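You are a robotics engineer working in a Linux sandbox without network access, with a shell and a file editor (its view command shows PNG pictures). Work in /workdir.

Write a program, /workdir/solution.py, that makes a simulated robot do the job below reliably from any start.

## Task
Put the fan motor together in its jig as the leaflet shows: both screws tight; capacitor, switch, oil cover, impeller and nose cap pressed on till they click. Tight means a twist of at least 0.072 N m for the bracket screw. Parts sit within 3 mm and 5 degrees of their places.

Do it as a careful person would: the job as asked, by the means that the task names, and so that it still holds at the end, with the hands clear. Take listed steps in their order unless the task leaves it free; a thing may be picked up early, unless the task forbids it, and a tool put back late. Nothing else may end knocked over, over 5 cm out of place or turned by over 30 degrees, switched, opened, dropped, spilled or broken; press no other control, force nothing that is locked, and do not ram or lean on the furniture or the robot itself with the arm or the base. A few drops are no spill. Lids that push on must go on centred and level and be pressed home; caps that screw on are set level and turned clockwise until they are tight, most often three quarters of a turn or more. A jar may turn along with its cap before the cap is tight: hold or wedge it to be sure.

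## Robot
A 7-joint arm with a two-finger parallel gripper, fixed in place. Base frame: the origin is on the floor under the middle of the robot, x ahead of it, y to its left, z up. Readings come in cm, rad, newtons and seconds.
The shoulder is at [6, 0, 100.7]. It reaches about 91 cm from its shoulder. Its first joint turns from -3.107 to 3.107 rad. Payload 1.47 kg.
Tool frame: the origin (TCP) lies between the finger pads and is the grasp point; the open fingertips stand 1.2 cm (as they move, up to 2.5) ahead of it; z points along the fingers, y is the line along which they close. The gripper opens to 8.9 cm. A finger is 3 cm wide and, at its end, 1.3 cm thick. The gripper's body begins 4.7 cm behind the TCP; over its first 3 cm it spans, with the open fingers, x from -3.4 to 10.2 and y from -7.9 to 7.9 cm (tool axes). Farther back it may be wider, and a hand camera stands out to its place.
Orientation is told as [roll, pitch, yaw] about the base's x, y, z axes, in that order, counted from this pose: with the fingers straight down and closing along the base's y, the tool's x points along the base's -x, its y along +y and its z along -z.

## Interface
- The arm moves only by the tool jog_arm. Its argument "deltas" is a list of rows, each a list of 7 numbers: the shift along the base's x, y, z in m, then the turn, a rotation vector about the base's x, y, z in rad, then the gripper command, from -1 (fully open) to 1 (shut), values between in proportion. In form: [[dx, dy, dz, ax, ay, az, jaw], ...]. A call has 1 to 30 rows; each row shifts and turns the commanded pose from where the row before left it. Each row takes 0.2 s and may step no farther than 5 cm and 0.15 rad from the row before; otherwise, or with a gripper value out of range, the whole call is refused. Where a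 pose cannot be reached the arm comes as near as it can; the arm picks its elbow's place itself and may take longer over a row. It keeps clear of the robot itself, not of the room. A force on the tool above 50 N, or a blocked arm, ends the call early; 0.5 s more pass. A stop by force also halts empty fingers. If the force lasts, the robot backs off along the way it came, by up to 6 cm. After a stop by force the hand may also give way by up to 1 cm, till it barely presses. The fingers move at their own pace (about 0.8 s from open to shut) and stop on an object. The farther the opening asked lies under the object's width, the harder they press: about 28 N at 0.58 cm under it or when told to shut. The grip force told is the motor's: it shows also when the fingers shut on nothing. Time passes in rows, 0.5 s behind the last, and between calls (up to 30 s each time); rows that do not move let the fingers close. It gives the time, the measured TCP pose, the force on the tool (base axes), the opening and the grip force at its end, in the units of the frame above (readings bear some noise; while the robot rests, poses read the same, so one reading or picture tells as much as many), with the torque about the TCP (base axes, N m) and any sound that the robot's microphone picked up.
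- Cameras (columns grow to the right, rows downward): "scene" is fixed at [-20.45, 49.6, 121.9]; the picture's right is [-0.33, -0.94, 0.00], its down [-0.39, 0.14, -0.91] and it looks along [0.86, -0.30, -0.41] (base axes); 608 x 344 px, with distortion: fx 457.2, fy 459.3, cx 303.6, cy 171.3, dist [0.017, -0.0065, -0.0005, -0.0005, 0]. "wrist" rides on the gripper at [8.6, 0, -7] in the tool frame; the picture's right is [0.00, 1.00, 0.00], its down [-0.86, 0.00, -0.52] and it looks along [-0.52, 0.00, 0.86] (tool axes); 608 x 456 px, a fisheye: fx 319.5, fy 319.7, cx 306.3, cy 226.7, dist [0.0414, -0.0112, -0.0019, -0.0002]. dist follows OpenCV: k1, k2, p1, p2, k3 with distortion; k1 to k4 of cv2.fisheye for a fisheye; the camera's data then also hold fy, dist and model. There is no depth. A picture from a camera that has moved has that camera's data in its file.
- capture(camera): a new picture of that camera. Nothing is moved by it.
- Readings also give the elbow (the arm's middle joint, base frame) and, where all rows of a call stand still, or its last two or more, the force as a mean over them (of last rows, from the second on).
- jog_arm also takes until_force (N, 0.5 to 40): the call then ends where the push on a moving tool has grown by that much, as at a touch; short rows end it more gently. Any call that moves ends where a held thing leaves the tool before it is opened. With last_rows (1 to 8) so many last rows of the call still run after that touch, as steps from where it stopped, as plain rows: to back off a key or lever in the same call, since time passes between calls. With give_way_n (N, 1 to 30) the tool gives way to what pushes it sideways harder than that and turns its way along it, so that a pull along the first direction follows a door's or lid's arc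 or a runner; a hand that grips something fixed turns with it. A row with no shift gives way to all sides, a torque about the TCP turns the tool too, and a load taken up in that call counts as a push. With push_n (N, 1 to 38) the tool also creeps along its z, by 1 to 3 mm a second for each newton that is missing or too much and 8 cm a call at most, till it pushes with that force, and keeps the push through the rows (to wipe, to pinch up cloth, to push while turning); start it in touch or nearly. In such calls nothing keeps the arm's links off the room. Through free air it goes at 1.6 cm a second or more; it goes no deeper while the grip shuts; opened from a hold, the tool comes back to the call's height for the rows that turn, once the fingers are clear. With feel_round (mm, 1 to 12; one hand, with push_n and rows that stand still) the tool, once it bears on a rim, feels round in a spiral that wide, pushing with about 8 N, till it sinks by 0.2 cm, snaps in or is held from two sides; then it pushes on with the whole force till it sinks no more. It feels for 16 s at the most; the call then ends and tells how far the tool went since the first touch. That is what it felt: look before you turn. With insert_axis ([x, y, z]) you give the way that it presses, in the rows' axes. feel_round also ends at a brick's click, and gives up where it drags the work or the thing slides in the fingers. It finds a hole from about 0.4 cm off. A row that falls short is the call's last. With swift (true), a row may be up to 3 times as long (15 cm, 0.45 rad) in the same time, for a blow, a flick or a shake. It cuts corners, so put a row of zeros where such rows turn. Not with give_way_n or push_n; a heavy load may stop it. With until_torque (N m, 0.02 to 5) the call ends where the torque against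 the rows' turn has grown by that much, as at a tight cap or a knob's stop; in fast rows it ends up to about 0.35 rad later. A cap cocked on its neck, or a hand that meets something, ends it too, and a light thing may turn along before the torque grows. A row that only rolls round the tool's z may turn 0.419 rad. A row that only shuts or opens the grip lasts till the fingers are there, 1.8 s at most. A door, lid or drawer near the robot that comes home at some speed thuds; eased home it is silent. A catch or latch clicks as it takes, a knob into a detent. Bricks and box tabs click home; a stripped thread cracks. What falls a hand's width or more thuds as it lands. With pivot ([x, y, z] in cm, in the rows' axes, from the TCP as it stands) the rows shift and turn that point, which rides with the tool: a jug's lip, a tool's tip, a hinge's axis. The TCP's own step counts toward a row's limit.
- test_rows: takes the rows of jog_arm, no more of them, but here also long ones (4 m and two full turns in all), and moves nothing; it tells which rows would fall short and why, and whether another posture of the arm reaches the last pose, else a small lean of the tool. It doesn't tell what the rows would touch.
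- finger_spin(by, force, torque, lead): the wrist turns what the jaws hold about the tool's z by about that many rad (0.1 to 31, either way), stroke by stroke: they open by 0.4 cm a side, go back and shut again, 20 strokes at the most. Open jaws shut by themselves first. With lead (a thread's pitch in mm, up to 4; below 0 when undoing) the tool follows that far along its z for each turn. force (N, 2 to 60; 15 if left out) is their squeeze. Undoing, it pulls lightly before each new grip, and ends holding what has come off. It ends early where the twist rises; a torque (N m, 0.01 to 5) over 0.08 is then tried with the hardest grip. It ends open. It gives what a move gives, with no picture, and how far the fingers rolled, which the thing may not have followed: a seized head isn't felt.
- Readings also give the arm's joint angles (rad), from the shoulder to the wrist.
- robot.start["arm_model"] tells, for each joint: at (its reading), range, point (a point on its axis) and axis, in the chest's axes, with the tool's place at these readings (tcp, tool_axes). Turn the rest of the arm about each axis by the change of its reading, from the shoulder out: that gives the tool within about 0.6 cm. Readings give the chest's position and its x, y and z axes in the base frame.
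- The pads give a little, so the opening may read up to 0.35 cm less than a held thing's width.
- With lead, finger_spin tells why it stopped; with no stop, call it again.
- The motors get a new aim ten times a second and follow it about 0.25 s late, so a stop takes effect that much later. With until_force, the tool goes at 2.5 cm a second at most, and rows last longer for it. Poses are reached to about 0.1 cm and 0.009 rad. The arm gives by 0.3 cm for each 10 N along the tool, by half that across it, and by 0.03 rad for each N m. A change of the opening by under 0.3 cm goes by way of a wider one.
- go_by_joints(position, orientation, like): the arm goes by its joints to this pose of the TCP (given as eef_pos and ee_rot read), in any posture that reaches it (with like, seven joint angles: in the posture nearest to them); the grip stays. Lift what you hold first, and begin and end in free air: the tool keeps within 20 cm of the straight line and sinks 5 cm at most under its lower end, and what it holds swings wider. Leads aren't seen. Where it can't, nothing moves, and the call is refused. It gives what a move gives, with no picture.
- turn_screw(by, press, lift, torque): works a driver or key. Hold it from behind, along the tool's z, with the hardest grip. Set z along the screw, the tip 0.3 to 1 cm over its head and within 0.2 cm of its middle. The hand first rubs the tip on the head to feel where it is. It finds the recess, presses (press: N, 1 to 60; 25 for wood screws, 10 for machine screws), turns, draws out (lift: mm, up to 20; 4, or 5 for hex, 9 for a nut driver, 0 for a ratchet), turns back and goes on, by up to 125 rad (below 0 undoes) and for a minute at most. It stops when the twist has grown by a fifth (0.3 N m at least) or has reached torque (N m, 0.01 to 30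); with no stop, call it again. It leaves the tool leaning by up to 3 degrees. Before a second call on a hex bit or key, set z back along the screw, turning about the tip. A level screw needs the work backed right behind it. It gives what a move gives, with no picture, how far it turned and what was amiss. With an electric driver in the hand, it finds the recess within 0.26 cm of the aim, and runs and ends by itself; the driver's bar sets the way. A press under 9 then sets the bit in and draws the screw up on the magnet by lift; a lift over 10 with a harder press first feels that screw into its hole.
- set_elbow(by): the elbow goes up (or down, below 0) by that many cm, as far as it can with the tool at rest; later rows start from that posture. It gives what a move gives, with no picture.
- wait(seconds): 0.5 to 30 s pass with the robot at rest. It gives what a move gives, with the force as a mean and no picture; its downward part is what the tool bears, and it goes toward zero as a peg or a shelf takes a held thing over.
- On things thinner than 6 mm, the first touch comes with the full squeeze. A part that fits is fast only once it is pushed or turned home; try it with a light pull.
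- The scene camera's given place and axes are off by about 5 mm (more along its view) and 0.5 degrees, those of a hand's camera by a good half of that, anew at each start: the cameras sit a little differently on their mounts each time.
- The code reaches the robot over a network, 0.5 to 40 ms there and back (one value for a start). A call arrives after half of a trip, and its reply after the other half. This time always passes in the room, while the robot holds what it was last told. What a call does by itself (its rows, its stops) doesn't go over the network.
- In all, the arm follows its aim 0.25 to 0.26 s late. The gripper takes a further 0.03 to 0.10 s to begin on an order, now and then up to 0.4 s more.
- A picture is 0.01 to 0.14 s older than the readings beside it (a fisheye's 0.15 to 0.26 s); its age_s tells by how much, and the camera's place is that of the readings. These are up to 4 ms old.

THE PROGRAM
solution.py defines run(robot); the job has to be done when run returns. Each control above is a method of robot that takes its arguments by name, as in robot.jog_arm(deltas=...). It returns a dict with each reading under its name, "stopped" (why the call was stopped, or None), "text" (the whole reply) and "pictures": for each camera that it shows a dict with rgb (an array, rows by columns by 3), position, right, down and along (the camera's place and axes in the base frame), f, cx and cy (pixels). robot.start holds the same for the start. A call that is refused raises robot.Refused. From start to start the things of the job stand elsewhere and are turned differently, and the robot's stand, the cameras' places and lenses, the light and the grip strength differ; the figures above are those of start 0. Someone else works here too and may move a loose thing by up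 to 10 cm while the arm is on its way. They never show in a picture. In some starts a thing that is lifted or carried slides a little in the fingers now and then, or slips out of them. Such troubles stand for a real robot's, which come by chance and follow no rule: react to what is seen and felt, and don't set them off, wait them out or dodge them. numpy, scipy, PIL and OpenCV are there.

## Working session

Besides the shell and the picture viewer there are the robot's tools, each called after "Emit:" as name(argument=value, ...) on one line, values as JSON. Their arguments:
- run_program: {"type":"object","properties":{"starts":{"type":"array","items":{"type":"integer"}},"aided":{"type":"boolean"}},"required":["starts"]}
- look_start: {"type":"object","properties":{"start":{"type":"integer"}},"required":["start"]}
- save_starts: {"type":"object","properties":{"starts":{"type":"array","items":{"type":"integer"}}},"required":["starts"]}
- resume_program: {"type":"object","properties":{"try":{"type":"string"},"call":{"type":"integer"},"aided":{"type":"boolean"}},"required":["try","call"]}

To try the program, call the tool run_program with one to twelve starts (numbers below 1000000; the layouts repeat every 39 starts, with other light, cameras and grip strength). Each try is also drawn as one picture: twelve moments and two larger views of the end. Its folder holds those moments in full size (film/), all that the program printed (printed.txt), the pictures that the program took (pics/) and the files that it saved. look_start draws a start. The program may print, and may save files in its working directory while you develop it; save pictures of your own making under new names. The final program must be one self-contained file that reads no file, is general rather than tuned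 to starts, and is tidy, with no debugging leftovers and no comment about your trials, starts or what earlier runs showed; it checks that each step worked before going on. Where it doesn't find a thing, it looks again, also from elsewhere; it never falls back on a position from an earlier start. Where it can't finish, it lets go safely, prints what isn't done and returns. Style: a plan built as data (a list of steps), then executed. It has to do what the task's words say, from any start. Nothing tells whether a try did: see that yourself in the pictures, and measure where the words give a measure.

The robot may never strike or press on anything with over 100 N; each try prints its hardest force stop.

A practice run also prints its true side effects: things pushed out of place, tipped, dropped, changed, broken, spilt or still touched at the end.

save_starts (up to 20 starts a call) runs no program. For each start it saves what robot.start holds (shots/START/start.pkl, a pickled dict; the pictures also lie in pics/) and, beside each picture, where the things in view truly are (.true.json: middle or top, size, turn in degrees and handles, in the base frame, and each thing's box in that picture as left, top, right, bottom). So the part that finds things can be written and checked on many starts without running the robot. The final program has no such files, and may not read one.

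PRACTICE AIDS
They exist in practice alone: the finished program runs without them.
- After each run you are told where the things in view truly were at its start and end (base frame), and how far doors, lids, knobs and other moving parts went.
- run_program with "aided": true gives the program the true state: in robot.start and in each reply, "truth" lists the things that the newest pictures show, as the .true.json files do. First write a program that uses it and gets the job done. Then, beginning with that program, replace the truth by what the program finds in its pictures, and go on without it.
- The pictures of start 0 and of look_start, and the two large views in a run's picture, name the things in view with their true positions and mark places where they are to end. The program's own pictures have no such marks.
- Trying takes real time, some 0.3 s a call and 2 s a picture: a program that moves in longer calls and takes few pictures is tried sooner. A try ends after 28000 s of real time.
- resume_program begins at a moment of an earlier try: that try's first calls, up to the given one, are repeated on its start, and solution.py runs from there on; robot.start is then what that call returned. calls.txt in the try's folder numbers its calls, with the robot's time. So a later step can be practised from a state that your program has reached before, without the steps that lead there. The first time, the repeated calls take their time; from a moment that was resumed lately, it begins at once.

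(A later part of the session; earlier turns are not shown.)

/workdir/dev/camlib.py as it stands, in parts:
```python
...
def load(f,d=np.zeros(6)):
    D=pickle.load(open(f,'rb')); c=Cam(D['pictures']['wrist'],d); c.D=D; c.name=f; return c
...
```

```bash
cd /workdir; cat dev/camlib.py dev/fitlib.py dev/fit1.py dev/fit2.py; cat tmp/fb.py
```

```text
import numpy as np, cv2, pickle, glob
from scipy.spatial.transform import Rotation as Rot
class Cam:
    def __init__(s,p,d=np.zeros(6)):
        s.raw=p; s.rgb=p['rgb']; s.f=np.array([p['f'],p.get('fy',p['f'])]); s.c=np.array([p['cx'],p['cy']]); s.k=np.array(p['dist']); s.fish=p['model']=='fisheye'
        R=np.stack([p['right'],p['down'],p['along']],1); u,_,v=np.linalg.svd(R); s.R0=u@v; s.p0=np.array(p['position'],float); s.set(d)
    def set(s,d):
        s.R=s.R0@Rot.from_rotvec(d[3:6]).as_matrix(); s.p=s.p0+s.R0@d[:3]
    def proj(s,X):
        c=(np.asarray(X,float)-s.p)@s.R; r=np.hypot(c[...,0],c[...,1])+1e-9
        if not s.fish:
            x=c[...,:2]/c[...,2:]; r2=(x**2).sum(-1,keepdims=True); return x*(1+s.k[0]*r2+s.k[1]*r2**2)*s.f+s.c
        t=np.arctan2(r,c[...,2]); t2=t*t; k=s.k
        return c[...,:2]*(t*(1+t2*(k[0]+t2*(k[1]+t2*(k[2]+t2*k[3]))))/r)[...,None]*s.f+s.c
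    def ray(s,uv):
        x=(np.asarray(uv,float)-s.c)/s.f; d=np.linalg.norm(x,axis=-1)+1e-9; t=d.copy(); k=s.k
        if not s.fish:
            y=x.copy()
            for _ in range(5): r2=(y**2).sum(-1,keepdims=True); y=x/(1+k[0]*r2+k[1]*r2**2)
            v=np.concatenate([y,np.ones_like(y[...,:1])],-1); return v/np.linalg.norm(v,axis=-1,keepdims=True)@s.R.T
        for _ in range(8): t2=t*t; t=d/(1+t2*(k[0]+t2*(k[1]+t2*(k[2]+t2*k[3]))))
        return np.concatenate([x*(np.sin(t)/d)[...,None],np.cos(t)[...,None]],-1)@s.R.T
    def onz(s,uv,z):
        r=s.ray(uv); return s.p+r*((z-s.p[2])/r[...,2])[...,None]
def load(f,d=np.zeros(6)):
    D=pickle.load(open(f,'rb')); c=Cam(D['pictures']['wrist'],d); c.D=D; c.name=f; return c
def ortho(c,o,yaw,z,x0,x1,y0,y1,ppc=40,grid=True):
    xs=np.arange(x0,x1,1/ppc); ys=np.arange(y1,y0,-1/ppc); X,Y=np.meshgrid(xs,ys); C,S=np.cos(yaw),np.sin(yaw)
    P=np.stack([o[0]+C*X-S*Y,o[1]+S*X+C*Y,np.full_like(X,z)],-1); uv=c.proj(P).astype(np.float32)
    im=cv2.remap(c.rgb[:,:,::-1].copy(),uv[...,0],uv[...,1],cv2.INTER_CUBIC)
    if grid:
        st=1 if ppc>25 else 5
        for x in range(int(np.ceil(x0/st))*st,int(x1)+1,st):
            cv2.putText(im,str(x),(int((x-x0)*ppc)-4,12),0,.4,(0,255,255),1)
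            for y in range(int(np.ceil(y0/st))*st,int(y1)+1,st): cv2.circle(im,(int((x-x0)*ppc),int((y1-y)*ppc)),1,(0,0,255),-1)
        for y in range(int(np.ceil(y0/st))*st,int(y1)+1,st): cv2.putText(im,str(y),(2,int((y1-y)*ppc)+4),0,.4,(0,255,255),1)
    return im
import sys; sys.path.insert(0,'/workdir/dev')
exec(open('/workdir/src/10_geometry.py').read())
from camlib import *
R0=np.diag([-1.,1.,-1.])
def toolpose(D): return pose(D['eef_pos'],Rotation.from_euler('xyz',D['ee_rot']).as_matrix()@R0)
def tipz(w): return 1.2-4.204+np.sqrt(5.5**2-((w-8.9)/2+3.5465)**2)
def hand(w):
    t=tipz(w); h=w/2
    B=[(-3.6,3.6,-7,7,-14,-5)]
    for s in (1,-1):
        for a,b,z0,z1 in ((h-.05,h+1.3,t-4,t+.1),(h,h+3.7,t-8,t-3.5)):
            B.append((-1.65,1.65,*sorted((s*a,s*b)),z0,z1))
    return Shape(B)
def prep(c):
    if not hasattr(c,'im'):
        x=cv2.GaussianBlur(c.rgb.astype(np.float32),(0,0),0.6)
        x=np.sqrt(x+10); m=x.mean(-1,keepdims=True); c.im=(x+ (x-m)*1.0)
        c.tool=toolpose(c.D); c.hand=hand(c.D['gripper_width'])
def visible(c,shape,T,others,spacing):
    eye=apply(inverse(T),c.p); P,Tn,O=shape.edges(eye,spacing)
    Q=P+0.02*O; ok=~shape.hides(Q,eye); W=apply(T,Q)
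    ok&=W[:,2]>73.9
    uv=c.proj(apply(T,P)); ok&=(uv[:,0]>8)&(uv[:,0]<600)&(uv[:,1]>8)&(uv[:,1]<410)&(np.linalg.norm(uv-c.c,axis=1)<345)
    for s,M in others+[(c.hand,c.tool)]:
        I=inverse(M); i=np.flatnonzero(ok); ok[i]&=~s.hides(apply(I,W[i]),apply(I,c.p))
    return eye,P,Tn,ok
def measure(c,X,D,rng,sig):
    uv=c.proj(X); t=unit(c.proj(X+0.01*D)-uv); n=np.stack([-t[:,1],t[:,0]],1)
    s=np.arange(-rng-1,rng+1.01,0.5)
    prof=0
    for k in (-1,0,1):
        g=(uv[:,None]+n[:,None]*s[:,None]+t[:,None]*k).astype(np.float32)
        prof=prof+cv2.remap(c.im,g[...,0],g[...,1],cv2.INTER_CUBIC)/3
    G=np.linalg.norm(prof[:,2:]-prof[:,:-2],axis=-1); s=s[1:-1]
    pk=(G[:,1:-1]>=G[:,2:])&(G[:,1:-1]>G[:,:-2])
    sc=np.where(pk,np.minimum(G[:,1:-1],1.0)*np.exp(-.5*(s[1:-1]/sig)**2),0); j=sc.argmax(1)+1; i=np.arange(len(j))
    a,b,d=G[i,j-1],G[i,j],G[i,j+1]
    off=s[j]+0.25*(a-d)/np.minimum(a-2*b+d,-1e-6)
    w=np.where(sc.max(1)>0,np.clip((b-0.12)/0.5,0,1),0)
    return uv,n,np.clip(off,-rng,rng),w
def bundle(objs,cams,d,sched,fitcam=True,verbose=True,spacing=0.25,maxd=45):
    """objs: dict(make, dims{}, free[], T, dof[], views)"""
    for c in cams: prep(c)
    idx=6
    for o in objs: o['i']=idx; idx+=len(o['dof'])+len(o['free'])
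    for sig in sched:
        H=np.eye(idx)*1e-1; g=np.zeros(idx); allr=[]
        for o in objs:
            o['shape']=o['make'](**o['dims']); o['pert']=[o['make'](**{**o['dims'],k:o['dims'][k]+1e-4}) for k in o['free']]; o['res']=[]
        for c in cams:
            c.set(d); c.res=[]
            for o in objs:
                if not (fitcam or o['dof'] or o['free']) or np.linalg.norm(o['T'][:3,3]-c.p)>o.get('maxd',maxd) or (o.get('skip') and o['skip'](c)): continue
                eye,P,Tn,ok=visible(c,o['shape'],o['T'],[(q['shape'],q['T']) for q in objs if q is not o and not (q.get('skip') and q['skip'](c))],spacing)
                if ok.sum()<6: continue
                X=apply(o['T'],P[ok]); uv,n,off,w=measure(c,X,Tn[ok]@o['T'][:3,:3].T,max(2,int(2.5*sig)),sig)
                w=w*np.where(X[:,2]<74.1,0.2,1)
                J=[];cols=[]
                if fitcam:
                    for k in range(6):
                        c.set(d+np.eye(6)[k]*1e-4); J.append(((c.proj(X)-uv)*n).sum(1)/1e-4); cols.append(k)
                    c.set(d)
                for a,k in enumerate(o['dof']):
                    J.append(((c.proj(apply(nudged(o['T'],np.eye(6)[k]*1e-4),P[ok]))-uv)*n).sum(1)/1e-4); cols.append(o['i']+a)
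                for a,s in enumerate(o['pert']):
                    P2=s.edges(eye,spacing)[0]
                    J.append(((c.proj(apply(o['T'],P2[ok]))-uv)*n).sum(1)/1e-4 if len(P2)==len(P) else np.zeros(len(uv))); cols.append(o['i']+len(o['dof'])+a)
                J=np.array(J).T; ww=w/(1+(off/(0.5*sig))**2)
                H[np.ix_(cols,cols)]+=J.T@(J*ww[:,None]); g[cols]+=J.T@(ww*off)
                c.res.append((uv,n,off,w)); o['res'].append(off[w>.5]); allr.append(off[w>.5])
        H+=np.diag([0]*6+[30]*(idx-6))
        x=np.linalg.solve(H,g); d=d+x[:6]
        for o in objs:
            st=np.zeros(6); st[o['dof']]=x[o['i']:o['i']+len(o['dof'])]; o['T']=nudged(o['T'],st)
            for a,k in enumerate(o['free']): o['dims'][k]+=x[o['i']+len(o['dof'])+a]
        r=np.concatenate(allr)
        if verbose: print('sig',sig,'n',len(r),'mad %.3f'%np.median(np.abs(r)),np.round(d[:3],3),np.round(d[3:]/DEG,3))
    for c in cams: c.set(d)
    return d
def report(objs,B=np.eye(4)):
    for o in objs:
        r=np.concatenate(o['res']) if o['res'] else np.zeros(1); T=inverse(B)@o['T']
        print(o['name'],np.round(T[:3,3],3),'yaw %.2f'%(heading(T)/DEG),'n',len(r),'mad %.2f'%np.median(np.abs(r)),{k:round(float(v),3) for k,v in o['dims'].items()})
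def overlay(c,ctr=None,half=(150,110),s=3):
    im=cv2.resize(c.rgb[:,:,::-1].copy(),None,fx=s,fy=s,interpolation=cv2.INTER_CUBIC)
    im=(255*(im/255.)**0.7).astype(np.uint8)
    for uv,n,off,w in c.res:
        for p,o,ww in zip(uv,off,w):
            cv2.circle(im,tuple(np.round((p+.5)*s-.5).astype(int)),1,(0,255,0) if ww>.2 and abs(o)<.7 else (0,0,255),-1)
    if ctr is not None:
        u=c.proj(ctr).astype(int); u=np.clip(u,half,np.array([608,456])-half)
        im=im[(u[1]-half[1])*s:(u[1]+half[1])*s,(u[0]-half[0])*s:(u[0]+half[0])*s]
    return im
def grid(ims,cols,out='/workdir/tmp/a.png'):
    h=max(i.shape[0] for i in ims); w=max(i.shape[1] for i in ims)
    S=np.zeros(((len(ims)+cols-1)//cols*h,cols*w,3),np.uint8)
    for k,i in enumerate(ims): S[k//cols*h:k//cols*h+i.shape[0],k%cols*w:k%cols*w+i.shape[1]]=i
    cv2.imwrite(out,S)
exec(open('/workdir/dev/fitlib.py').read())
def dots(hx,hy,e,h,r=0.26): return [(sx*(hx-e),sy*(hy-e),r,0,h+.02) for sx in(1,-1) for sy in (1,-1)]
def jig(hx,hy,h,rh,xi,xo,y0,y1,y2,y3,g,sx,e):
    B=[(-hx,hx,-hy,hy,0,h)]
    for s in (1,-1):
        for a,b,c,d in ((g,xo,y2,y3),(xi,xo,y0,y2),(sx,xi,y0,y1)): B.append((*sorted((s*a,s*b)),c,d,h,rh))
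    return Shape(B,bores=dots(hx,hy,e,h))
def holder(hx,hy,h,x1,r1,x2,x3,pr,ph,e):
    return Shape([(-hx,hx,-hy,hy,0,h)],[(x2,0,pr,h,ph),(x3,0,pr,h,ph)],[(x1,0,r1,0,h)]+dots(hx,hy,e,h))
def strip(hx,hy,h,x1,s1,x2,s2,r,e):
    return Shape([(-hx,hx,-hy,hy,0,h)],[],[(x,0,r,0,h) for x in (x1-s1,x1+s1,x2-s2,x2+s2)]+dots(hx,hy,e,h))
B=pose([39.6,32,74],yaw=-45*DEG)
def O(name,make,T,dof=(0,1,5),free=None,**dims): return dict(name=name,make=make,T=T,dof=list(dof),dims=dims,free=list(dims) if free is None else free)
objs=[O('jig',jig,B@pose([.1,-1.4,0]),hx=6.9,hy=6.4,h=1.2,rh=1.7,xi=5.1,xo=5.9,y0=-3.4,y1=-2.6,y2=2.1,y3=2.9,g=1.4,sx=4.1,e=.6),
O('holder',holder,B@pose([17.3,8.4,0]),hx=7.3,hy=2.2,h=2.0,x1=-4.4,r1=.55,x2=.6,x3=4.7,pr=.35,ph=2.9,e=.6),
O('strip',strip,B@pose([16.3,2.9,0]),hx=5.9,hy=1.5,h=1.2,x1=-2.7,s1=.7,x2=3.2,s2=.5,r=.22,e=.6)]
objs[0]['free'].remove('h')
files=sorted(glob.glob('runs/007_start3/cap*.pkl'))+sorted(glob.glob('runs/006_start3/cap*.pkl'))[:14]
cams=[load(f) for f in files]
if __name__=='__main__':
    fr=[o['free'] for o in objs]
    for o in objs: o['free']=[]
    d=bundle(objs,cams,np.zeros(6),[6,5,4,4,3],spacing=.5)
    for o,f in zip(objs,fr): o['free']=f
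    d=bundle(objs,cams,d,[3,3,2,2,2,1.5,1,1,1],spacing=.4)
    report(objs,B)
    pickle.dump((d,[(o['T'],o['dims']) for o in objs]),open('tmp/fit1.pkl','wb'))
    grid([overlay(cams[i],s=2)[:760,100:1100] for i in (32,33,35,39)],2)
exec(open('/workdir/dev/fit1.py').read().split("if __name__")[0])
d,st=pickle.load(open('tmp/fit1.pkl','rb'))
for o,(T,dm) in zip(objs,st): o['T']=T;o['dims']=dm;o['free']=[];o['dof']=[]; o['maxd']=22
def foot(hx,hy,h,px,ra,rb,ca,cb,ch,ph,br,hr,wt,wy,th,ww,wy0,wy1,wh,yt,yy,yw,yy0,yy1,yh,wp,yp,pr):
    return Shape([(-hx,hx,-hy,hy,0,h),(-wt,wt,wy,-hy,0,th),(-ww,ww,wy0,wy1,th,wh),(-yt,yt,hy,yy,0,th),(-yw,yw,yy0,yy1,th,yh)],
      [(px,0,ra,ch,ph),(-px,0,rb,ch,ph),(px,0,ca,h,ch),(-px,0,cb,h,ch)],
      [(0,0,br,.3,h),(px,0,hr,4,ph),(-px,0,hr,4,ph)]+[(s*wp,(wy0+wy1)/2,pr,.6,wh) for s in(1,-1)]+[(s*yp,(yy0+yy1)/2,pr,.6,yh) for s in(1,-1)])
def tube(r,ri,h): return Shape([],[(0,0,r,0,h)],[(0,0,ri,0,h)])
def flanged(r,r0,ri,h0,h): return Shape([],[(0,0,r,h0,h),(0,0,r0,0,h0)],[(0,0,ri,0,h)])
def stator(r,ri,z0,z1,ex,ea,eb,ia,ib,e0,e1,cr,h):
    return Shape([],[(0,0,r,z0,z1),(ex,0,ea,e0,e1),(-ex,0,eb,e0,e1)],[(0,0,ri,z0,z1),(ex,0,ia,e0,e1),(-ex,0,ib,e0,e1)])
def rotor(r0,z0,r,z1,r1,z2,r2,h): return Shape([],[(0,0,r0,0,z0),(0,0,r,z0,z1),(0,0,r1,z1,z2),(0,0,r2,z2,h)])
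def top(hx,hy,z0,h,br,px,ra,rb): return Shape([(-hx,hx,-hy,hy,z0,h)],[],[(0,0,br,z0,h),(px,0,ra,z0,h),(-px,0,rb,z0,h)])
def plug(hx,hy,z0,z1,ps,pr,kr=0,h=0): return Shape([(-hx,hx,-hy,hy,z0,z1)],[(ps,0,pr,0,z0),(-ps,0,pr,0,z0)]+([(0,0,kr,z1,h)] if kr else []))
def screw(r0,z0,r,h): return Shape([],[(0,0,r0,0,z0),(0,0,r,z0,h)])
def nose(r,z0,bz,br): return Shape([],[(0,0,r,0,z0)],balls=[(bz,br)])
def P(x,y,yaw): return pose([x,y,74],yaw=yaw*DEG)
def lying(c,yaw,s=1): 
    T=pose(c,turn(EX*s*np.pi/2),yaw*DEG); return shifted(T,-T[:3,2]*1.6)
new=[O('foot',foot,P(17.2,47.7,44),hx=5,hy=2.2,h=1.2,px=3.9,ra=.55,rb=.55,ca=.8,cb=.8,ch=1.7,ph=5.6,br=.95,hr=.25,wt=1.6,wy=-5.6,th=.5,ww=1.5,wy0=-5.3,wy1=-3.7,wh=1.3,yt=1.15,yy=5.4,yw=1.1,yy0=3.6,yy1=5.2,yh=1.3,wp=.7,yp=.5,pr=.2),
O('plain',tube,P(29.6,41,0),(0,1),r=.9,ri=.55,h=1.6),
O('stator',stator,P(32.5,52.1,-18),r=2.8,ri=1.55,z0=.5,z1=3.1,ex=3.9,ea=1,eb=1,ia=.7,ib=.7,e0=.5,e1=3.1,cr=2.2,h=3.6),
O('rotor',rotor,P(47.1,28,0),(0,1),r0=.45,z0=1.6,r=1.35,z1=4,r1=.5,z2=7.3,r2=.32,h=10.6),
O('spacer',tube,P(46.1,13.2,0),(0,1),r=.8,ri=.55,h=1.0),
O('top',top,P(38.8,58.9,121),hx=5,hy=1.5,z0=.5,h=1.3,br=.9,px=3.9,ra=.35,rb=.35),
O('flanged',flanged,P(55.9,13.9,0),(0,1),r=1.25,r0=.85,ri=.55,h0=.8,h=1.7),
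O('cap',plug,lying([51.7,33,74.7],50+180),hx=1.7,hy=.7,z0=.7,z1=3.2,ps=.7,pr=.1),
O('switch',plug,lying([48.4,18.5,74.75],45+180,-1),hx=1.,hy=.75,z0=.7,z1=2.7,ps=.5,pr=.1,kr=.3,h=3.2),
O('screw',screw,P(45.1,51.7,0),(0,1),r0=.22,z0=1.6,r=.45,h=2.0),
O('oil',tube,P(66.8,21.5,0),(0,1),r=1.6,ri=.55,h=1.2),
O('hub',tube,P(48.7,44,0),(0,1),r=1.5,ri=.35,h=2.2),
O('nose',nose,P(41.8,15.9,0),(0,1),r=1.1,z0=1.0,bz=1.0,br=1.1)]
for o in new:
    o['maxd']=24
    if o['name']=='cap':
        o['T']=lying([51.7,33,74.7],50)
    if o['name']=='switch':
        o['T']=lying([48.4,18.5,74.75],45,-1)
objs+=new
def show(names,n=3,s=3,half=(100,80),out='tmp/a.png'):
    ims=[]
    for o in objs:
        if o['name'] not in names: continue
        ctr=apply(o['T'],[0,0,1.5 if o['name']!='rotor' else 5])
        cs=sorted(cams,key=lambda c: np.linalg.norm(c.p-ctr)*(1+(np.linalg.norm(c.proj(ctr)-c.c)/200)**2))
        ims+=[overlay(c,ctr,half,s) for c in cs[:n]]
    grid(ims,n,out)
if __name__=='__main__':
    fr=[o['free'] for o in objs]
    for o in objs: o['free']=[]
    d=bundle(objs,cams,d,[3,3,2],spacing=.2,fitcam=False)
    for o,f in zip(objs,fr): o['free']=f
    d=bundle(objs,cams,d,[3,3,2,2,2,1.5,1,1,1],spacing=.2,fitcam=False)
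    report(objs[3:])
    pickle.dump((d,[(o['T'],o['dims']) for o in objs]),open('tmp/fit2.pkl','wb'))
    show(['foot','stator','top'],half=(105,105)); show(['rotor','cap','switch','flanged','nose','screw'],n=4,s=4,half=(58,40),out='tmp/b.png')
exec(open('/workdir/dev/fitlib.py').read())
FIX=[(0,0,7,6.5),(17.5,10,7.5,2.25),(16.5,4.3,6,1.5)]
def maps(c,o,n,res):
    g=(np.arange(n)-n/2+.5)*res; X,Y=np.meshgrid(g+o[0],g+o[1])
    x=cv2.GaussianBlur(c.rgb.astype(np.float32),(0,0),1)+6; L=np.log(x); a=L[...,0]-L[...,1]; b=L[...,2]-L[...,1]
    wood=np.clip((a-b-.35)/.2,0,1)*np.clip((a-.05)/.1,0,1); green=np.clip((-a-b-.1)/.1,0,1)*np.clip((-a)/.05,0,1)
    out=[]
    for m,z in ((wood,75.2),(green,74)):
        P=np.stack([X,Y,X*0+z],-1); uv=c.proj(P).astype(np.float32); uv[((P-c.p)@c.R[:,2])<0.5*np.linalg.norm(P-c.p,axis=-1)]=-9
        out.append(cv2.remap(2*m-1,uv[...,0],uv[...,1],cv2.INTER_LINEAR))
    return out
def templ(yaw,res):
    n=int(80/res); g=(np.arange(n)-n/2+.5)*res; X,Y=np.meshgrid(g,g); U=np.cos(yaw)*X+np.sin(yaw)*Y; V=-np.sin(yaw)*X+np.cos(yaw)*Y
    d=np.min([np.maximum(abs(U-x)-a,abs(V-y)-b) for x,y,a,b in FIX],0)
    w=(d<0)/(d<0).sum()-((d>.5)&(d<4))/((d>.5)&(d<4)).sum()
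    e=np.maximum(U-30,-11.2-V); z=(U>-25)&(V<22); i=z&(e<0)&(d>1); o=z&(e>0)&(e<6)
    return w.astype(np.float32),(i/i.sum()-o/o.sum()).astype(np.float32)
TT=[(y,templ(y,1.)) for y in np.arange(-180,180,2)*DEG]
def find(c):
    M=maps(c,(0,0),240,1.); best=[]
    for y,t in TT:
        s=sum(cv2.matchTemplate(m,k,cv2.TM_CCORR) for m,k in zip(M,t)); i,j=np.unravel_index(s.argmax(),s.shape)
        best.append((s.max(),j+40-120,i+40-120,y))
    b=max(best); sec=max(x[0] for x in best if np.hypot(x[1]-b[1],x[2]-b[2])>8 or abs(wrap(x[3]-b[3]))>.3)
    return b,sec
if __name__=='__main__':
  for s in range(39):
    D=pickle.load(open(f'shots/{s}/start.pkl','rb')); b,sec=find(Cam(D['pictures']['scene'])); B=pose([b[1],b[2],74],yaw=b[3])
    print(s,'%.2f %.2f'%(b[0],sec),b[1:3],round(b[3]/DEG),'robot',np.round(apply(inverse(B),[6,0,74])[:2]),'tcp',np.round(apply(inverse(B),D['eef_pos'])),'cam',np.round(apply(inverse(B),D['pictures']['scene']['position'])))
```

View /workdir/start0/pics/000_scene.png

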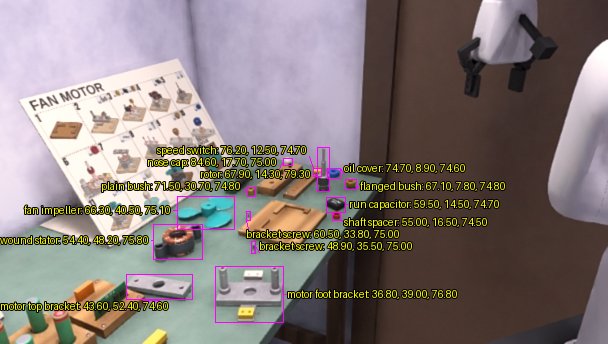

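```bash
cd /workdir; cat solution.py; ls shots/3 shots/3/pics; python3 -c "
import json
d=json.load(open('shots/3/pics/000_scene.true.json'))
print(type(d)); 
for x in (d if isinstance(d,list) else d['things']): print(x)
"; ls runs/008_start3 | head -80
```

```text
import numpy as np, cv2, time, os, pickle, json
from scipy.spatial.transform import Rotation as Rot
R0=np.diag([-1.,1.,-1.])
def rz(a): return Rot.from_rotvec([0,0,a]).as_matrix()
def ee2R(e): return Rot.from_euler('xyz',e).as_matrix()@R0
def R2ee(R): return Rot.from_matrix(R@R0).as_euler('xyz')
class Arm:
    def __init__(s,robot):
        s.r=robot; s.last=robot.start; s.jaw=-1.; s.n=0
    @property
    def p(s): return np.array(s.last['eef_pos'],float)
    @property
    def R(s): return ee2R(s.last['ee_rot'])
    def rows(s,p,R,step=4.5,turn=0.14,jaw=None,p0=None,R_0=None):
        p0=s.p if p0 is None else p0; R_0=s.R if R_0 is None else R_0
        d=np.array(p,float)-p0; w=Rot.from_matrix(R@R_0.T).as_rotvec()
        n=int(max(1,np.ceil(np.linalg.norm(d)/step),np.ceil(np.linalg.norm(w)/turn)))
        j=s.jaw if jaw is None else jaw
        return [[*map(float,d/n/100),*map(float,w/n),float(j)]]*n
    def go(s,p,R=None,jaw=None,step=4.5,turn=0.14,**kw):
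        R=s.R if R is None else R
        if jaw is not None: s.jaw=jaw
        rows=s.rows(p,R,step,turn)
        for i in range(0,len(rows),30):
            s.last=s.r.jog_arm(deltas=rows[i:i+30],**kw)
            if s.last['stopped']: print('stopped',s.last['stopped']); break
        return s.last
    def cap(s,cam='wrist',tag=''):
        s.last=s.r.wait(seconds=0.5)
        c=s.r.capture(camera=cam)
        s.n+=1
        pickle.dump({**s.last,**c},open(f'cap{s.n:03d}{tag}.pkl','wb'))
        return c['pictures'][cam]
CAMP=np.array([8.6,0,-7.]); CAMR=np.array([[0,1,0],[-.8557,0,-.5174],[-.5174,0,.8557]]).T
def lookpose(cam,along,right):
    a=np.array(along,float);a/=np.linalg.norm(a); r=np.array(right,float); r-=a*(r@a); r/=np.linalg.norm(r)
    C=np.stack([r,np.cross(a,r),a],1); R=C@CAMR.T
    return np.array(cam)-R@CAMP,R
class Kin:
    def __init__(s,start):
        m=start['arm_model']; o=np.array(start['chest position'])
        s.at=np.array(m['at']); s.P=np.array(m['point'])+o; s.A=np.array(m['axis']); s.A/=np.linalg.norm(s.A,axis=1)[:,None]
        s.lim=np.array(m['range']); s.tcp=np.array(m['tcp'])+o; s.R=np.array(m['tool_axes']).T
    def fk(s,q):
        R=np.eye(3); t=np.zeros(3); P=[];A=[]
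        for i in range(7):
            P.append(R@s.P[i]+t); A.append(R@s.A[i])
            r=Rot.from_rotvec(s.A[i]*(q[i]-s.at[i])).as_matrix()
            t=t+R@(s.P[i]-r@s.P[i]); R=R@r
        return R@s.tcp+t,R@s.R,np.array(P),np.array(A)
    def ik(s,p,R,seed=None):
        az=np.arctan2(p[1],p[0]-6)
        if seed is None:
            psi=np.arctan2(R[1,0],R[0,0])-az; psi=(psi+np.pi)%(2*np.pi)-np.pi
            seed=[az,0.4,0,1.8,0,0.9,-psi]
        q=np.array(seed,float); q[2]=0; free=[0,1,3,4,5,6]
        for _ in range(60):
            t,Q,P,A=s.fk(q)
            e=np.r_[(p-t)/30,Rot.from_matrix(R@Q.T).as_rotvec()]
            if np.abs(e).max()<1e-4: return q if np.all((q>s.lim[:,0])&(q<s.lim[:,1])) else None
            J=np.c_[np.cross(A,t-P)/30,A].T[:,free]
            d=J.T@np.linalg.solve(J@J.T+1e-4*np.eye(6),e); q[free]+=d*min(1,0.4/np.abs(d).max())
        return None
class Arm2(Arm):
    def __init__(s,robot):
        super().__init__(robot); s.k=Kin(robot.start); s.cp=s.p; s.cR=s.R
    def go(s,p,R=None,jaw=None,step=4.5,turn=0.14,**kw):
        R=s.cR if R is None else R
        if jaw is not None: s.jaw=jaw
        rows=s.rows(p,R,step,turn,p0=s.cp,R_0=s.cR)
        for i in range(0,len(rows),30):
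            s.last=s.r.jog_arm(deltas=rows[i:i+30],**kw)
            if s.last['stopped']: 
                print('stopped',s.last['stopped']); s.cp,s.cR=s.p,s.R; return s.last
        s.cp,s.cR=np.array(p,float),R
        return s.last
    def fly(s,p,R,seed=None):
        q=s.k.ik(np.array(p,float),R,seed)
        if q is None: print('no ik',p); return False
        s.last=s.r.go_by_joints(position=[float(x) for x in p],orientation=[float(x) for x in R2ee(R)],like=[float(x) for x in q])
        s.cp,s.cR=np.array(p,float),R
        if s.last['stopped']: print('fly stopped',s.last['stopped'])
        s.q=q
        return True
    def err(s): return np.round(s.p-s.cp,2),np.round(Rot.from_matrix(s.R@s.cR.T).as_rotvec(),3)
def down(y): return rz(y)@R0
def run(robot):
    A=Arm2(robot)
    U=np.array([1,-1,0])/2**.5; V=np.array([1,1,0])/2**.5; Z=np.array([0,0,1.]); O=np.array([38.14,31.13,74])
    def b(u,v,z): return O+u*U+v*V+z*Z
    def tilt(R,ax,a): return Rot.from_rotvec(np.array(ax)*a).as_matrix()@R
    sc=robot.start['pictures']['scene']
    p=sc['position']+sc['along']*46+sc['down']*11
    y=np.arctan2(sc['along'][1],sc['along'][0])
    A.fly([30,35,103],down(np.pi+1.1))
    for dy,j in ((np.pi,-1),(-np.pi/2,-1),(-np.pi/2,0.6),(np.pi,0.6)):
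        A.fly(p,down(y+dy)); A.go(p,jaw=j); A.go(p); A.cap('scene','_hand'); A.cap('wrist','_hand')
    A.go(p,jaw=-1)
    def look(t,dirn,el,dist,tag):
        # camera above the tool, looking along dirn, down by el
        d=np.array([np.cos(dirn),np.sin(dirn),0]); al=d*np.cos(el)-Z*np.sin(el); 
        q,R=lookpose(np.array(t)-al*dist,al,np.cross(d,Z))
        print(tag,q)
        if A.fly(q+[0,0,8],R):
            A.go(q,R); A.cap(tag=tag); A.go(q+[0,0,8],R)
    # oblique views with the camera on the low side
    for t,n,dirs,dist in (([38.8,58.9,75],'_top',(0.6,1.3),19),([32.5,52.1,76],'_stator',(1.5,0.4),18),([47.5,44.5,75],'_imp',(0.3,1.1),18),([47.1,28,77],'_rotor',(1.0,0.2),18),([55.9,13.9,75],'_flanged',(0.2,),18),([17.2,47.7,76],'_foot',(2.2,0.9),18)):
        for dn in dirs:
            R=tilt(down(dn+0.0),[np.sin(dn),-np.cos(dn),0],0.3)
            cam=np.array(t)-np.array([np.cos(dn),np.sin(dn),0])*dist*0.88+Z*dist*0.52
            q=cam-R@CAMP; q[2]=max(q[2],79.5 if n not in('_rotor','_flanged','_foot') else 82)
            if A.fly([q[0],q[1],92],R):
                A.go(q,R); A.cap(tag=n); A.go([q[0],q[1],92],R)
    A.fly(b(0,0,26),down(np.pi+0.8)); A.go(A.cp,jaw=1)
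    for v,z in ((6,20),(-8,20),(-11,20),(-18,20)):
        R=tilt(down(np.pi*0.75),-V,1.1)
        if A.fly(b(20,v,z),R):
            r=A.go(b(36,v,z),until_force=3,step=0.6)
            tip=A.p+A.R[:,2]*2.45; print('wall',v,(tip-O)@U,(tip-O)@V,tip[2],A.last['joint angles'])
            A.go(b(20,v,z)); A.cap(tag='_wall')
    A.fly(b(0,0,26),down(np.pi+0.8)); A.go(A.cp,jaw=-1)
    for u in (-25,0,15):
        A.fly(b(u,0,28),tilt(down(np.pi+0.785),U,0.7)); A.cap(tag='_leaf')
shots/3:
pics
start.pkl

shots/3/pics:
000_scene.json
000_scene.png
000_scene.true.json
000_wrist.json
000_wrist.png
000_wrist.true.json
<class 'dict'>
{'name': 'motor foot bracket', 'centre': [17.2, 47.7, 76.8], 'size': [10.0, 11.0, 5.6], 'yaw': 44.0, 'tilt': 0, 'foot_top_z': [74.0, 79.6], 'box': [211, 265, 284, 331]}
{'name': 'plain bush', 'centre': [29.6, 41.0, 74.8], 'size': [1.8, 1.8, 1.6], 'yaw': -93.0, 'tilt': 0, 'foot_top_z': [74.0, 75.6], 'box': [267, 248, 277, 261]}
{'name': 'wound stator', 'centre': [32.5, 52.1, 75.8], 'size': [9.9, 5.6, 3.6], 'yaw': -18.0, 'tilt': 0, 'foot_top_z': [74.0, 77.6], 'box': [188, 233, 222, 272]}
{'name': 'rotor', 'centre': [47.1, 28.0, 79.3], 'size': [2.7, 2.7, 10.6], 'yaw': 175.0, 'tilt': 0, 'foot_top_z': [74.0, 84.6], 'box': [305, 163, 317, 208]}
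{'name': 'shaft spacer', 'centre': [46.1, 13.2, 74.5], 'size': [1.6, 1.6, 1.0], 'yaw': 61.0, 'tilt': 0, 'foot_top_z': [74.0, 75.0], 'box': [372, 197, 379, 204]}
{'name': 'motor top bracket', 'centre': [38.8, 58.9, 74.6], 'size': [10.0, 3.0, 1.3], 'yaw': 121.0, 'tilt': 0, 'foot_top_z': [74.0, 75.3], 'box': [134, 231, 192, 260]}
{'name': 'flanged bush', 'centre': [55.9, 13.9, 74.8], 'size': [2.5, 2.5, 1.7], 'yaw': 103.0, 'tilt': 0, 'foot_top_z': [74.0, 75.7], 'box': [350, 179, 360, 189]}
{'name': 'run capacitor', 'centre': [51.7, 33.0, 74.7], 'size': [3.4, 1.4, 3.2], 'yaw': 50.0, 'tilt': 90, 'foot_top_z': [74.0, 75.4], 'box': [275, 195, 293, 207]}
{'name': 'bracket screw', 'centre': [45.1, 51.7, 75.0], 'size': [0.9, 0.9, 2.0], 'yaw': 1.0, 'tilt': 0, 'foot_top_z': [74.0, 76.0], 'box': [198, 219, 203, 229]}
{'name': 'speed switch', 'centre': [48.4, 18.5, 74.7], 'size': [2.0, 1.5, 3.2], 'yaw': 45.0, 'tilt': 90, 'foot_top_z': [74.0, 75.5], 'box': [344, 194, 355, 204]}
{'name': 'oil cover', 'centre': [66.8, 21.5, 74.6], 'size': [3.2, 3.2, 1.2], 'yaw': -51.0, 'tilt': 0, 'foot_top_z': [74.0, 75.2], 'box': [305, 170, 317, 176]}
{'name': 'fan impeller', 'centre': [48.7, 44.0, 75.1], 'size': [11.6, 12.3, 2.2], 'yaw': -45.0, 'tilt': 0, 'foot_top_z': [74.0, 76.2], 'box': [203, 201, 260, 230]}
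{'name': 'nose cap', 'centre': [41.8, 15.9, 75.0], 'size': [2.2, 2.2, 2.1], 'yaw': 18.0, 'tilt': 0, 'foot_top_z': [74.0, 76.1], 'box': [367, 203, 377, 214]}
{'name': 'green cross screwdriver', 'centre': [64.5, 31.6, 75.5], 'size': [20.4, 3.4, 3.1], 'yaw': -45.0, 'tilt': 0, 'foot_top_z': [74.0, 77.1], 'handles': [[60.5, 35.6, 75.5]], 'box': [248, 169, 296, 196]}
{'name': 'leaflet', 'centre': [63.8, 53.8, 87.3], 'size': [42.0, 19.3, 26.5], 'yaw': -46.0, 'tilt': 0, 'foot_top_z': [74.0, 100.5], 'box': [68, 68, 268, 242]}
calls.txt
cap001_hand.pkl
cap002_hand.pkl
cap003_hand.pkl
cap004_hand.pkl
cap005_hand.pkl
cap006_hand.pkl
cap007_hand.pkl
cap008_hand.pkl
cap009_top.pkl
cap010_top.pkl
cap011_stator.pkl
cap012_stator.pkl
cap013_imp.pkl
cap014_imp.pkl
cap015_rotor.pkl
cap016_rotor.pkl
cap017_flanged.pkl
cap018_foot.pkl
cap019_foot.pkl
cap020_wall.pkl
cap021_wall.pkl
cap022_wall.pkl
cap023_wall.pkl
cap024_leaf.pkl
cap025_leaf.pkl
cap026_leaf.pkl
film
film.png
pics
printed.txt
solution.py
```

```bash
cd /workdir; python3 -c "
import pickle,numpy as np
d,st=pickle.load(open('tmp/fit2.pkl','rb'))
names='jig holder strip foot plain stator rotor spacer top flanged cap switch screw oil hub nose'.split()
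for n,(T,dm) in zip(names,st): print(n,np.round(T[:3,3],3),round(np.degrees(np.arctan2(T[1,0],T[0,0])),2),np.round(T[:3,2],2),{k:round(float(v),2) for k,v in dm.items()})
D=pickle.load(open('shots/3/start.pkl','rb'))
print(D.keys()); print(D['arm_model'])
"; cat runs/008_start3/calls.txt | head -20; cat tools_caps.py; grep -l screw shots/3/pics/*; python3 - <<'E'
import pickle,glob
S=set()
for f in glob.glob('/workdir/runs/00[678]_start3/cap*.pkl'):
    D=pickle.load(open(f,'rb'))
    for t in D['truth']:
        if 'screw' in t['name']: S.add((t['name'],tuple(t['centre'])))
print(S)
E
```

```text
jig [38.14  31.134 74.   ] -44.94 [0. 0. 1.] {'hx': 6.98, 'hy': 6.46, 'h': 1.2, 'rh': 1.8, 'xi': 5.14, 'xo': 5.99, 'y0': -3.26, 'y1': -2.35, 'y2': 2.37, 'y3': 3.23, 'g': 1.38, 'sx': 4.02, 'e': 0.59}
holder [57.597 25.822 74.   ] -45.0 [0. 0. 1.] {'hx': 7.52, 'hy': 2.27, 'h': 2.08, 'x1': -4.52, 'r1': 0.55, 'x2': 0.49, 'x3': 4.79, 'pr': 0.36, 'ph': 3.04, 'e': 0.62}
strip [52.859 22.498 74.   ] -45.0 [0. 0. 1.] {'hx': 6.02, 'hy': 1.52, 'h': 1.17, 'x1': -2.73, 's1': 0.69, 'x2': 3.15, 's2': 0.51, 'r': 0.21, 'e': 0.62}
foot [17.22  47.611 74.   ] 43.47 [0. 0. 1.] {'hx': 4.97, 'hy': 2.18, 'h': 1.22, 'px': 4.0, 'ra': 0.59, 'rb': 0.59, 'ca': 0.84, 'cb': 0.88, 'ch': 1.97, 'ph': 5.58, 'br': 0.94, 'hr': 0.23, 'wt': 1.67, 'wy': -5.37, 'th': 0.42, 'ww': 1.52, 'wy0': -5.31, 'wy1': -3.68, 'wh': 1.27, 'yt': 1.18, 'yy': 5.38, 'yw': 1.12, 'yy0': 3.81, 'yy1': 5.38, 'yh': 1.29, 'wp': 0.72, 'yp': 0.5, 'pr': 0.22}
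plain [29.574 40.973 74.   ] 0.0 [0. 0. 1.] {'r': 0.87, 'ri': 0.55, 'h': 1.59}
stator [32.452 52.143 74.   ] -17.68 [0. 0. 1.] {'r': 2.78, 'ri': 1.51, 'z0': 0.47, 'z1': 3.06, 'ex': 4.0, 'ea': 0.94, 'eb': 0.93, 'ia': 0.72, 'ib': 0.72, 'e0': 0.31, 'e1': 2.96, 'cr': 2.2, 'h': 3.6}
rotor [47.062 28.019 74.   ] 0.0 [0. 0. 1.] {'r0': 0.51, 'z0': 1.63, 'r': 1.34, 'z1': 3.84, 'r1': 0.49, 'z2': 7.32, 'r2': 0.29, 'h': 10.62}
spacer [46.058 13.193 74.   ] 0.0 [0. 0. 1.] {'r': 0.8, 'ri': 0.53, 'h': 1.08}
top [38.792 58.912 74.   ] 121.44 [0. 0. 1.] {'hx': 5.01, 'hy': 1.51, 'z0': 0.57, 'h': 1.36, 'br': 0.91, 'px': 3.97, 'ra': 0.29, 'rb': 0.37}
flanged [55.831 13.91  74.   ] 0.0 [0. 0. 1.] {'r': 1.25, 'r0': 0.8, 'ri': 0.54, 'h0': 0.9, 'h': 1.72}
cap [50.444 34.054 74.7  ] 50.01 [ 0.77 -0.64  0.  ] {'hx': 1.66, 'hy': 0.72, 'z0': 0.64, 'z1': 3.12, 'ps': 0.71, 'pr': 0.08}
switch [49.414 17.44  74.75 ] 45.04 [-0.71  0.71  0.  ] {'hx': 0.99, 'hy': 0.76, 'z0': 0.62, 'z1': 2.59, 'ps': 0.5, 'pr': 0.07, 'kr': 0.31, 'h': 3.07}
screw [45.024 51.709 74.   ] 0.0 [0. 0. 1.] {'r0': 0.24, 'z0': 1.63, 'r': 0.43, 'h': 1.97}
oil [66.747 21.584 74.   ] 0.0 [0. 0. 1.] {'r': 1.6, 'ri': 0.53, 'h': 1.25}
hub [48.8   44.065 74.   ] 0.0 [0. 0. 1.] {'r': 1.48, 'ri': 0.66, 'h': 2.04}
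nose [41.767 15.958 74.   ] 0.0 [0. 0. 1.] {'r': 1.12, 'z0': 1.17, 'bz': 1.13, 'br': 1.09}
dict_keys(['stopped', 'text', 'time', 'eef_pos', 'ee_rot', 'wrist_force', 'ft_torque', 'gripper_width', 'finger_force', 'joint angles', 'elbow', 'chest position', 'chest axes', 'pictures', 'arm_model'])
{'at': [0.72902, -0.22148, -0.05585, 2.00748, -0.01292, 1.35542, -2.46423], 'range': [[-3.05433, 3.05433], [-2.02458, 2.05949], [-3.05433, 3.05433], [-0.05236, 3.15905], [-3.05433, 3.05433], [-1.65806, 3.10669], [-3.05433, 3.05433]], 'point': [[6.0, 0.0, 0.0], [6.0, 0.0, 0.0], [1.2, -4.29, 28.58], [5.21, -1.1, 29.74], [32.63, 20.83, 29.98], [32.63, 20.83, 29.98], [38.56, 25.59, 20.28]], 'axis': [[0.0, 0.0, 1.0], [-0.6662, 0.7458, 0.0], [-0.1639, -0.1464, 0.9756], [-0.6245, 0.781, 0.0123], [0.7613, 0.6121, -0.2138], [-0.6267, 0.7793, -0.0004], [0.0002, -0.0003, -1.0]], 'slides': [False, False, False, False, False, False, False], 'tcp': [38.56, 25.58, 5.3], 'tool_axes': [[-1.0, 0.0002, -0.0002], [0.0002, 1.0, -0.0003], [0.0002, -0.0003, -1.0]]}
1 3.4 s go_by_joints
2 6.5 s go_by_joints
3 7.3 s jog_arm
4 8.0 s jog_arm
5 9.0 s wait
6 9.0 s capture
7 10.1 s wait
8 10.1 s capture
9 12.6 s go_by_joints
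10 13.4 s jog_arm
11 14.1 s jog_arm
12 15.1 s wait
13 15.2 s capture
14 16.2 s wait
15 16.2 s capture
16 17.0 s go_by_joints
17 18.3 s jog_arm
18 19.0 s jog_arm
19 20.1 s wait
20 20.1 s capture
import sys,pickle,cv2,numpy as np,os
def sheet(files,out,cols=2,scale=1.5,crop=None):
    ims=[]
    for f in files:
        d=pickle.load(open(f,'rb')); p=d['pictures'] if 'pictures' in d else {'w':d}
        i=list(p.values())[-1]['rgb'][:,:,::-1].copy()
        if crop: i=i[crop[1]:crop[3],crop[0]:crop[2]]
        i=cv2.resize(i,None,fx=scale,fy=scale,interpolation=cv2.INTER_CUBIC)
        cv2.putText(i,os.path.basename(f),(3,14),0,0.5,(0,255,255),1); ims.append(i)
    h=max(i.shape[0] for i in ims); w=max(i.shape[1] for i in ims)
    S=np.zeros(((len(ims)+cols-1)//cols*h,cols*w,3),np.uint8)
    for k,i in enumerate(ims): S[k//cols*h:k//cols*h+i.shape[0],k%cols*w:k%cols*w+i.shape[1]]=i
    cv2.imwrite(out,S)
if __name__=='__main__':
    crop=None if sys.argv[4]=='-' else tuple(map(int,sys.argv[4].split(',')))
    sheet(sys.argv[5:],sys.argv[1],int(sys.argv[2]),float(sys.argv[3]),crop)
shots/3/pics/000_scene.true.json
shots/3/pics/000_wrist.true.json
{('bracket screw', (62.1, 14.0, 75.0)), ('bracket screw', (45.1, 51.7, 75.0)), ('green cross screwdriver', (64.5, 31.6, 75.5))}
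```

```bash
cd /workdir; python3 tools_caps.py tmp/a.png 2 1.3 - runs/008_start3/cap025_leaf.pkl runs/008_start3/cap013_imp.pkl runs/008_start3/cap015_rotor.pkl runs/008_start3/cap018_foot.pkl && echo ok
```

```text
ok
```

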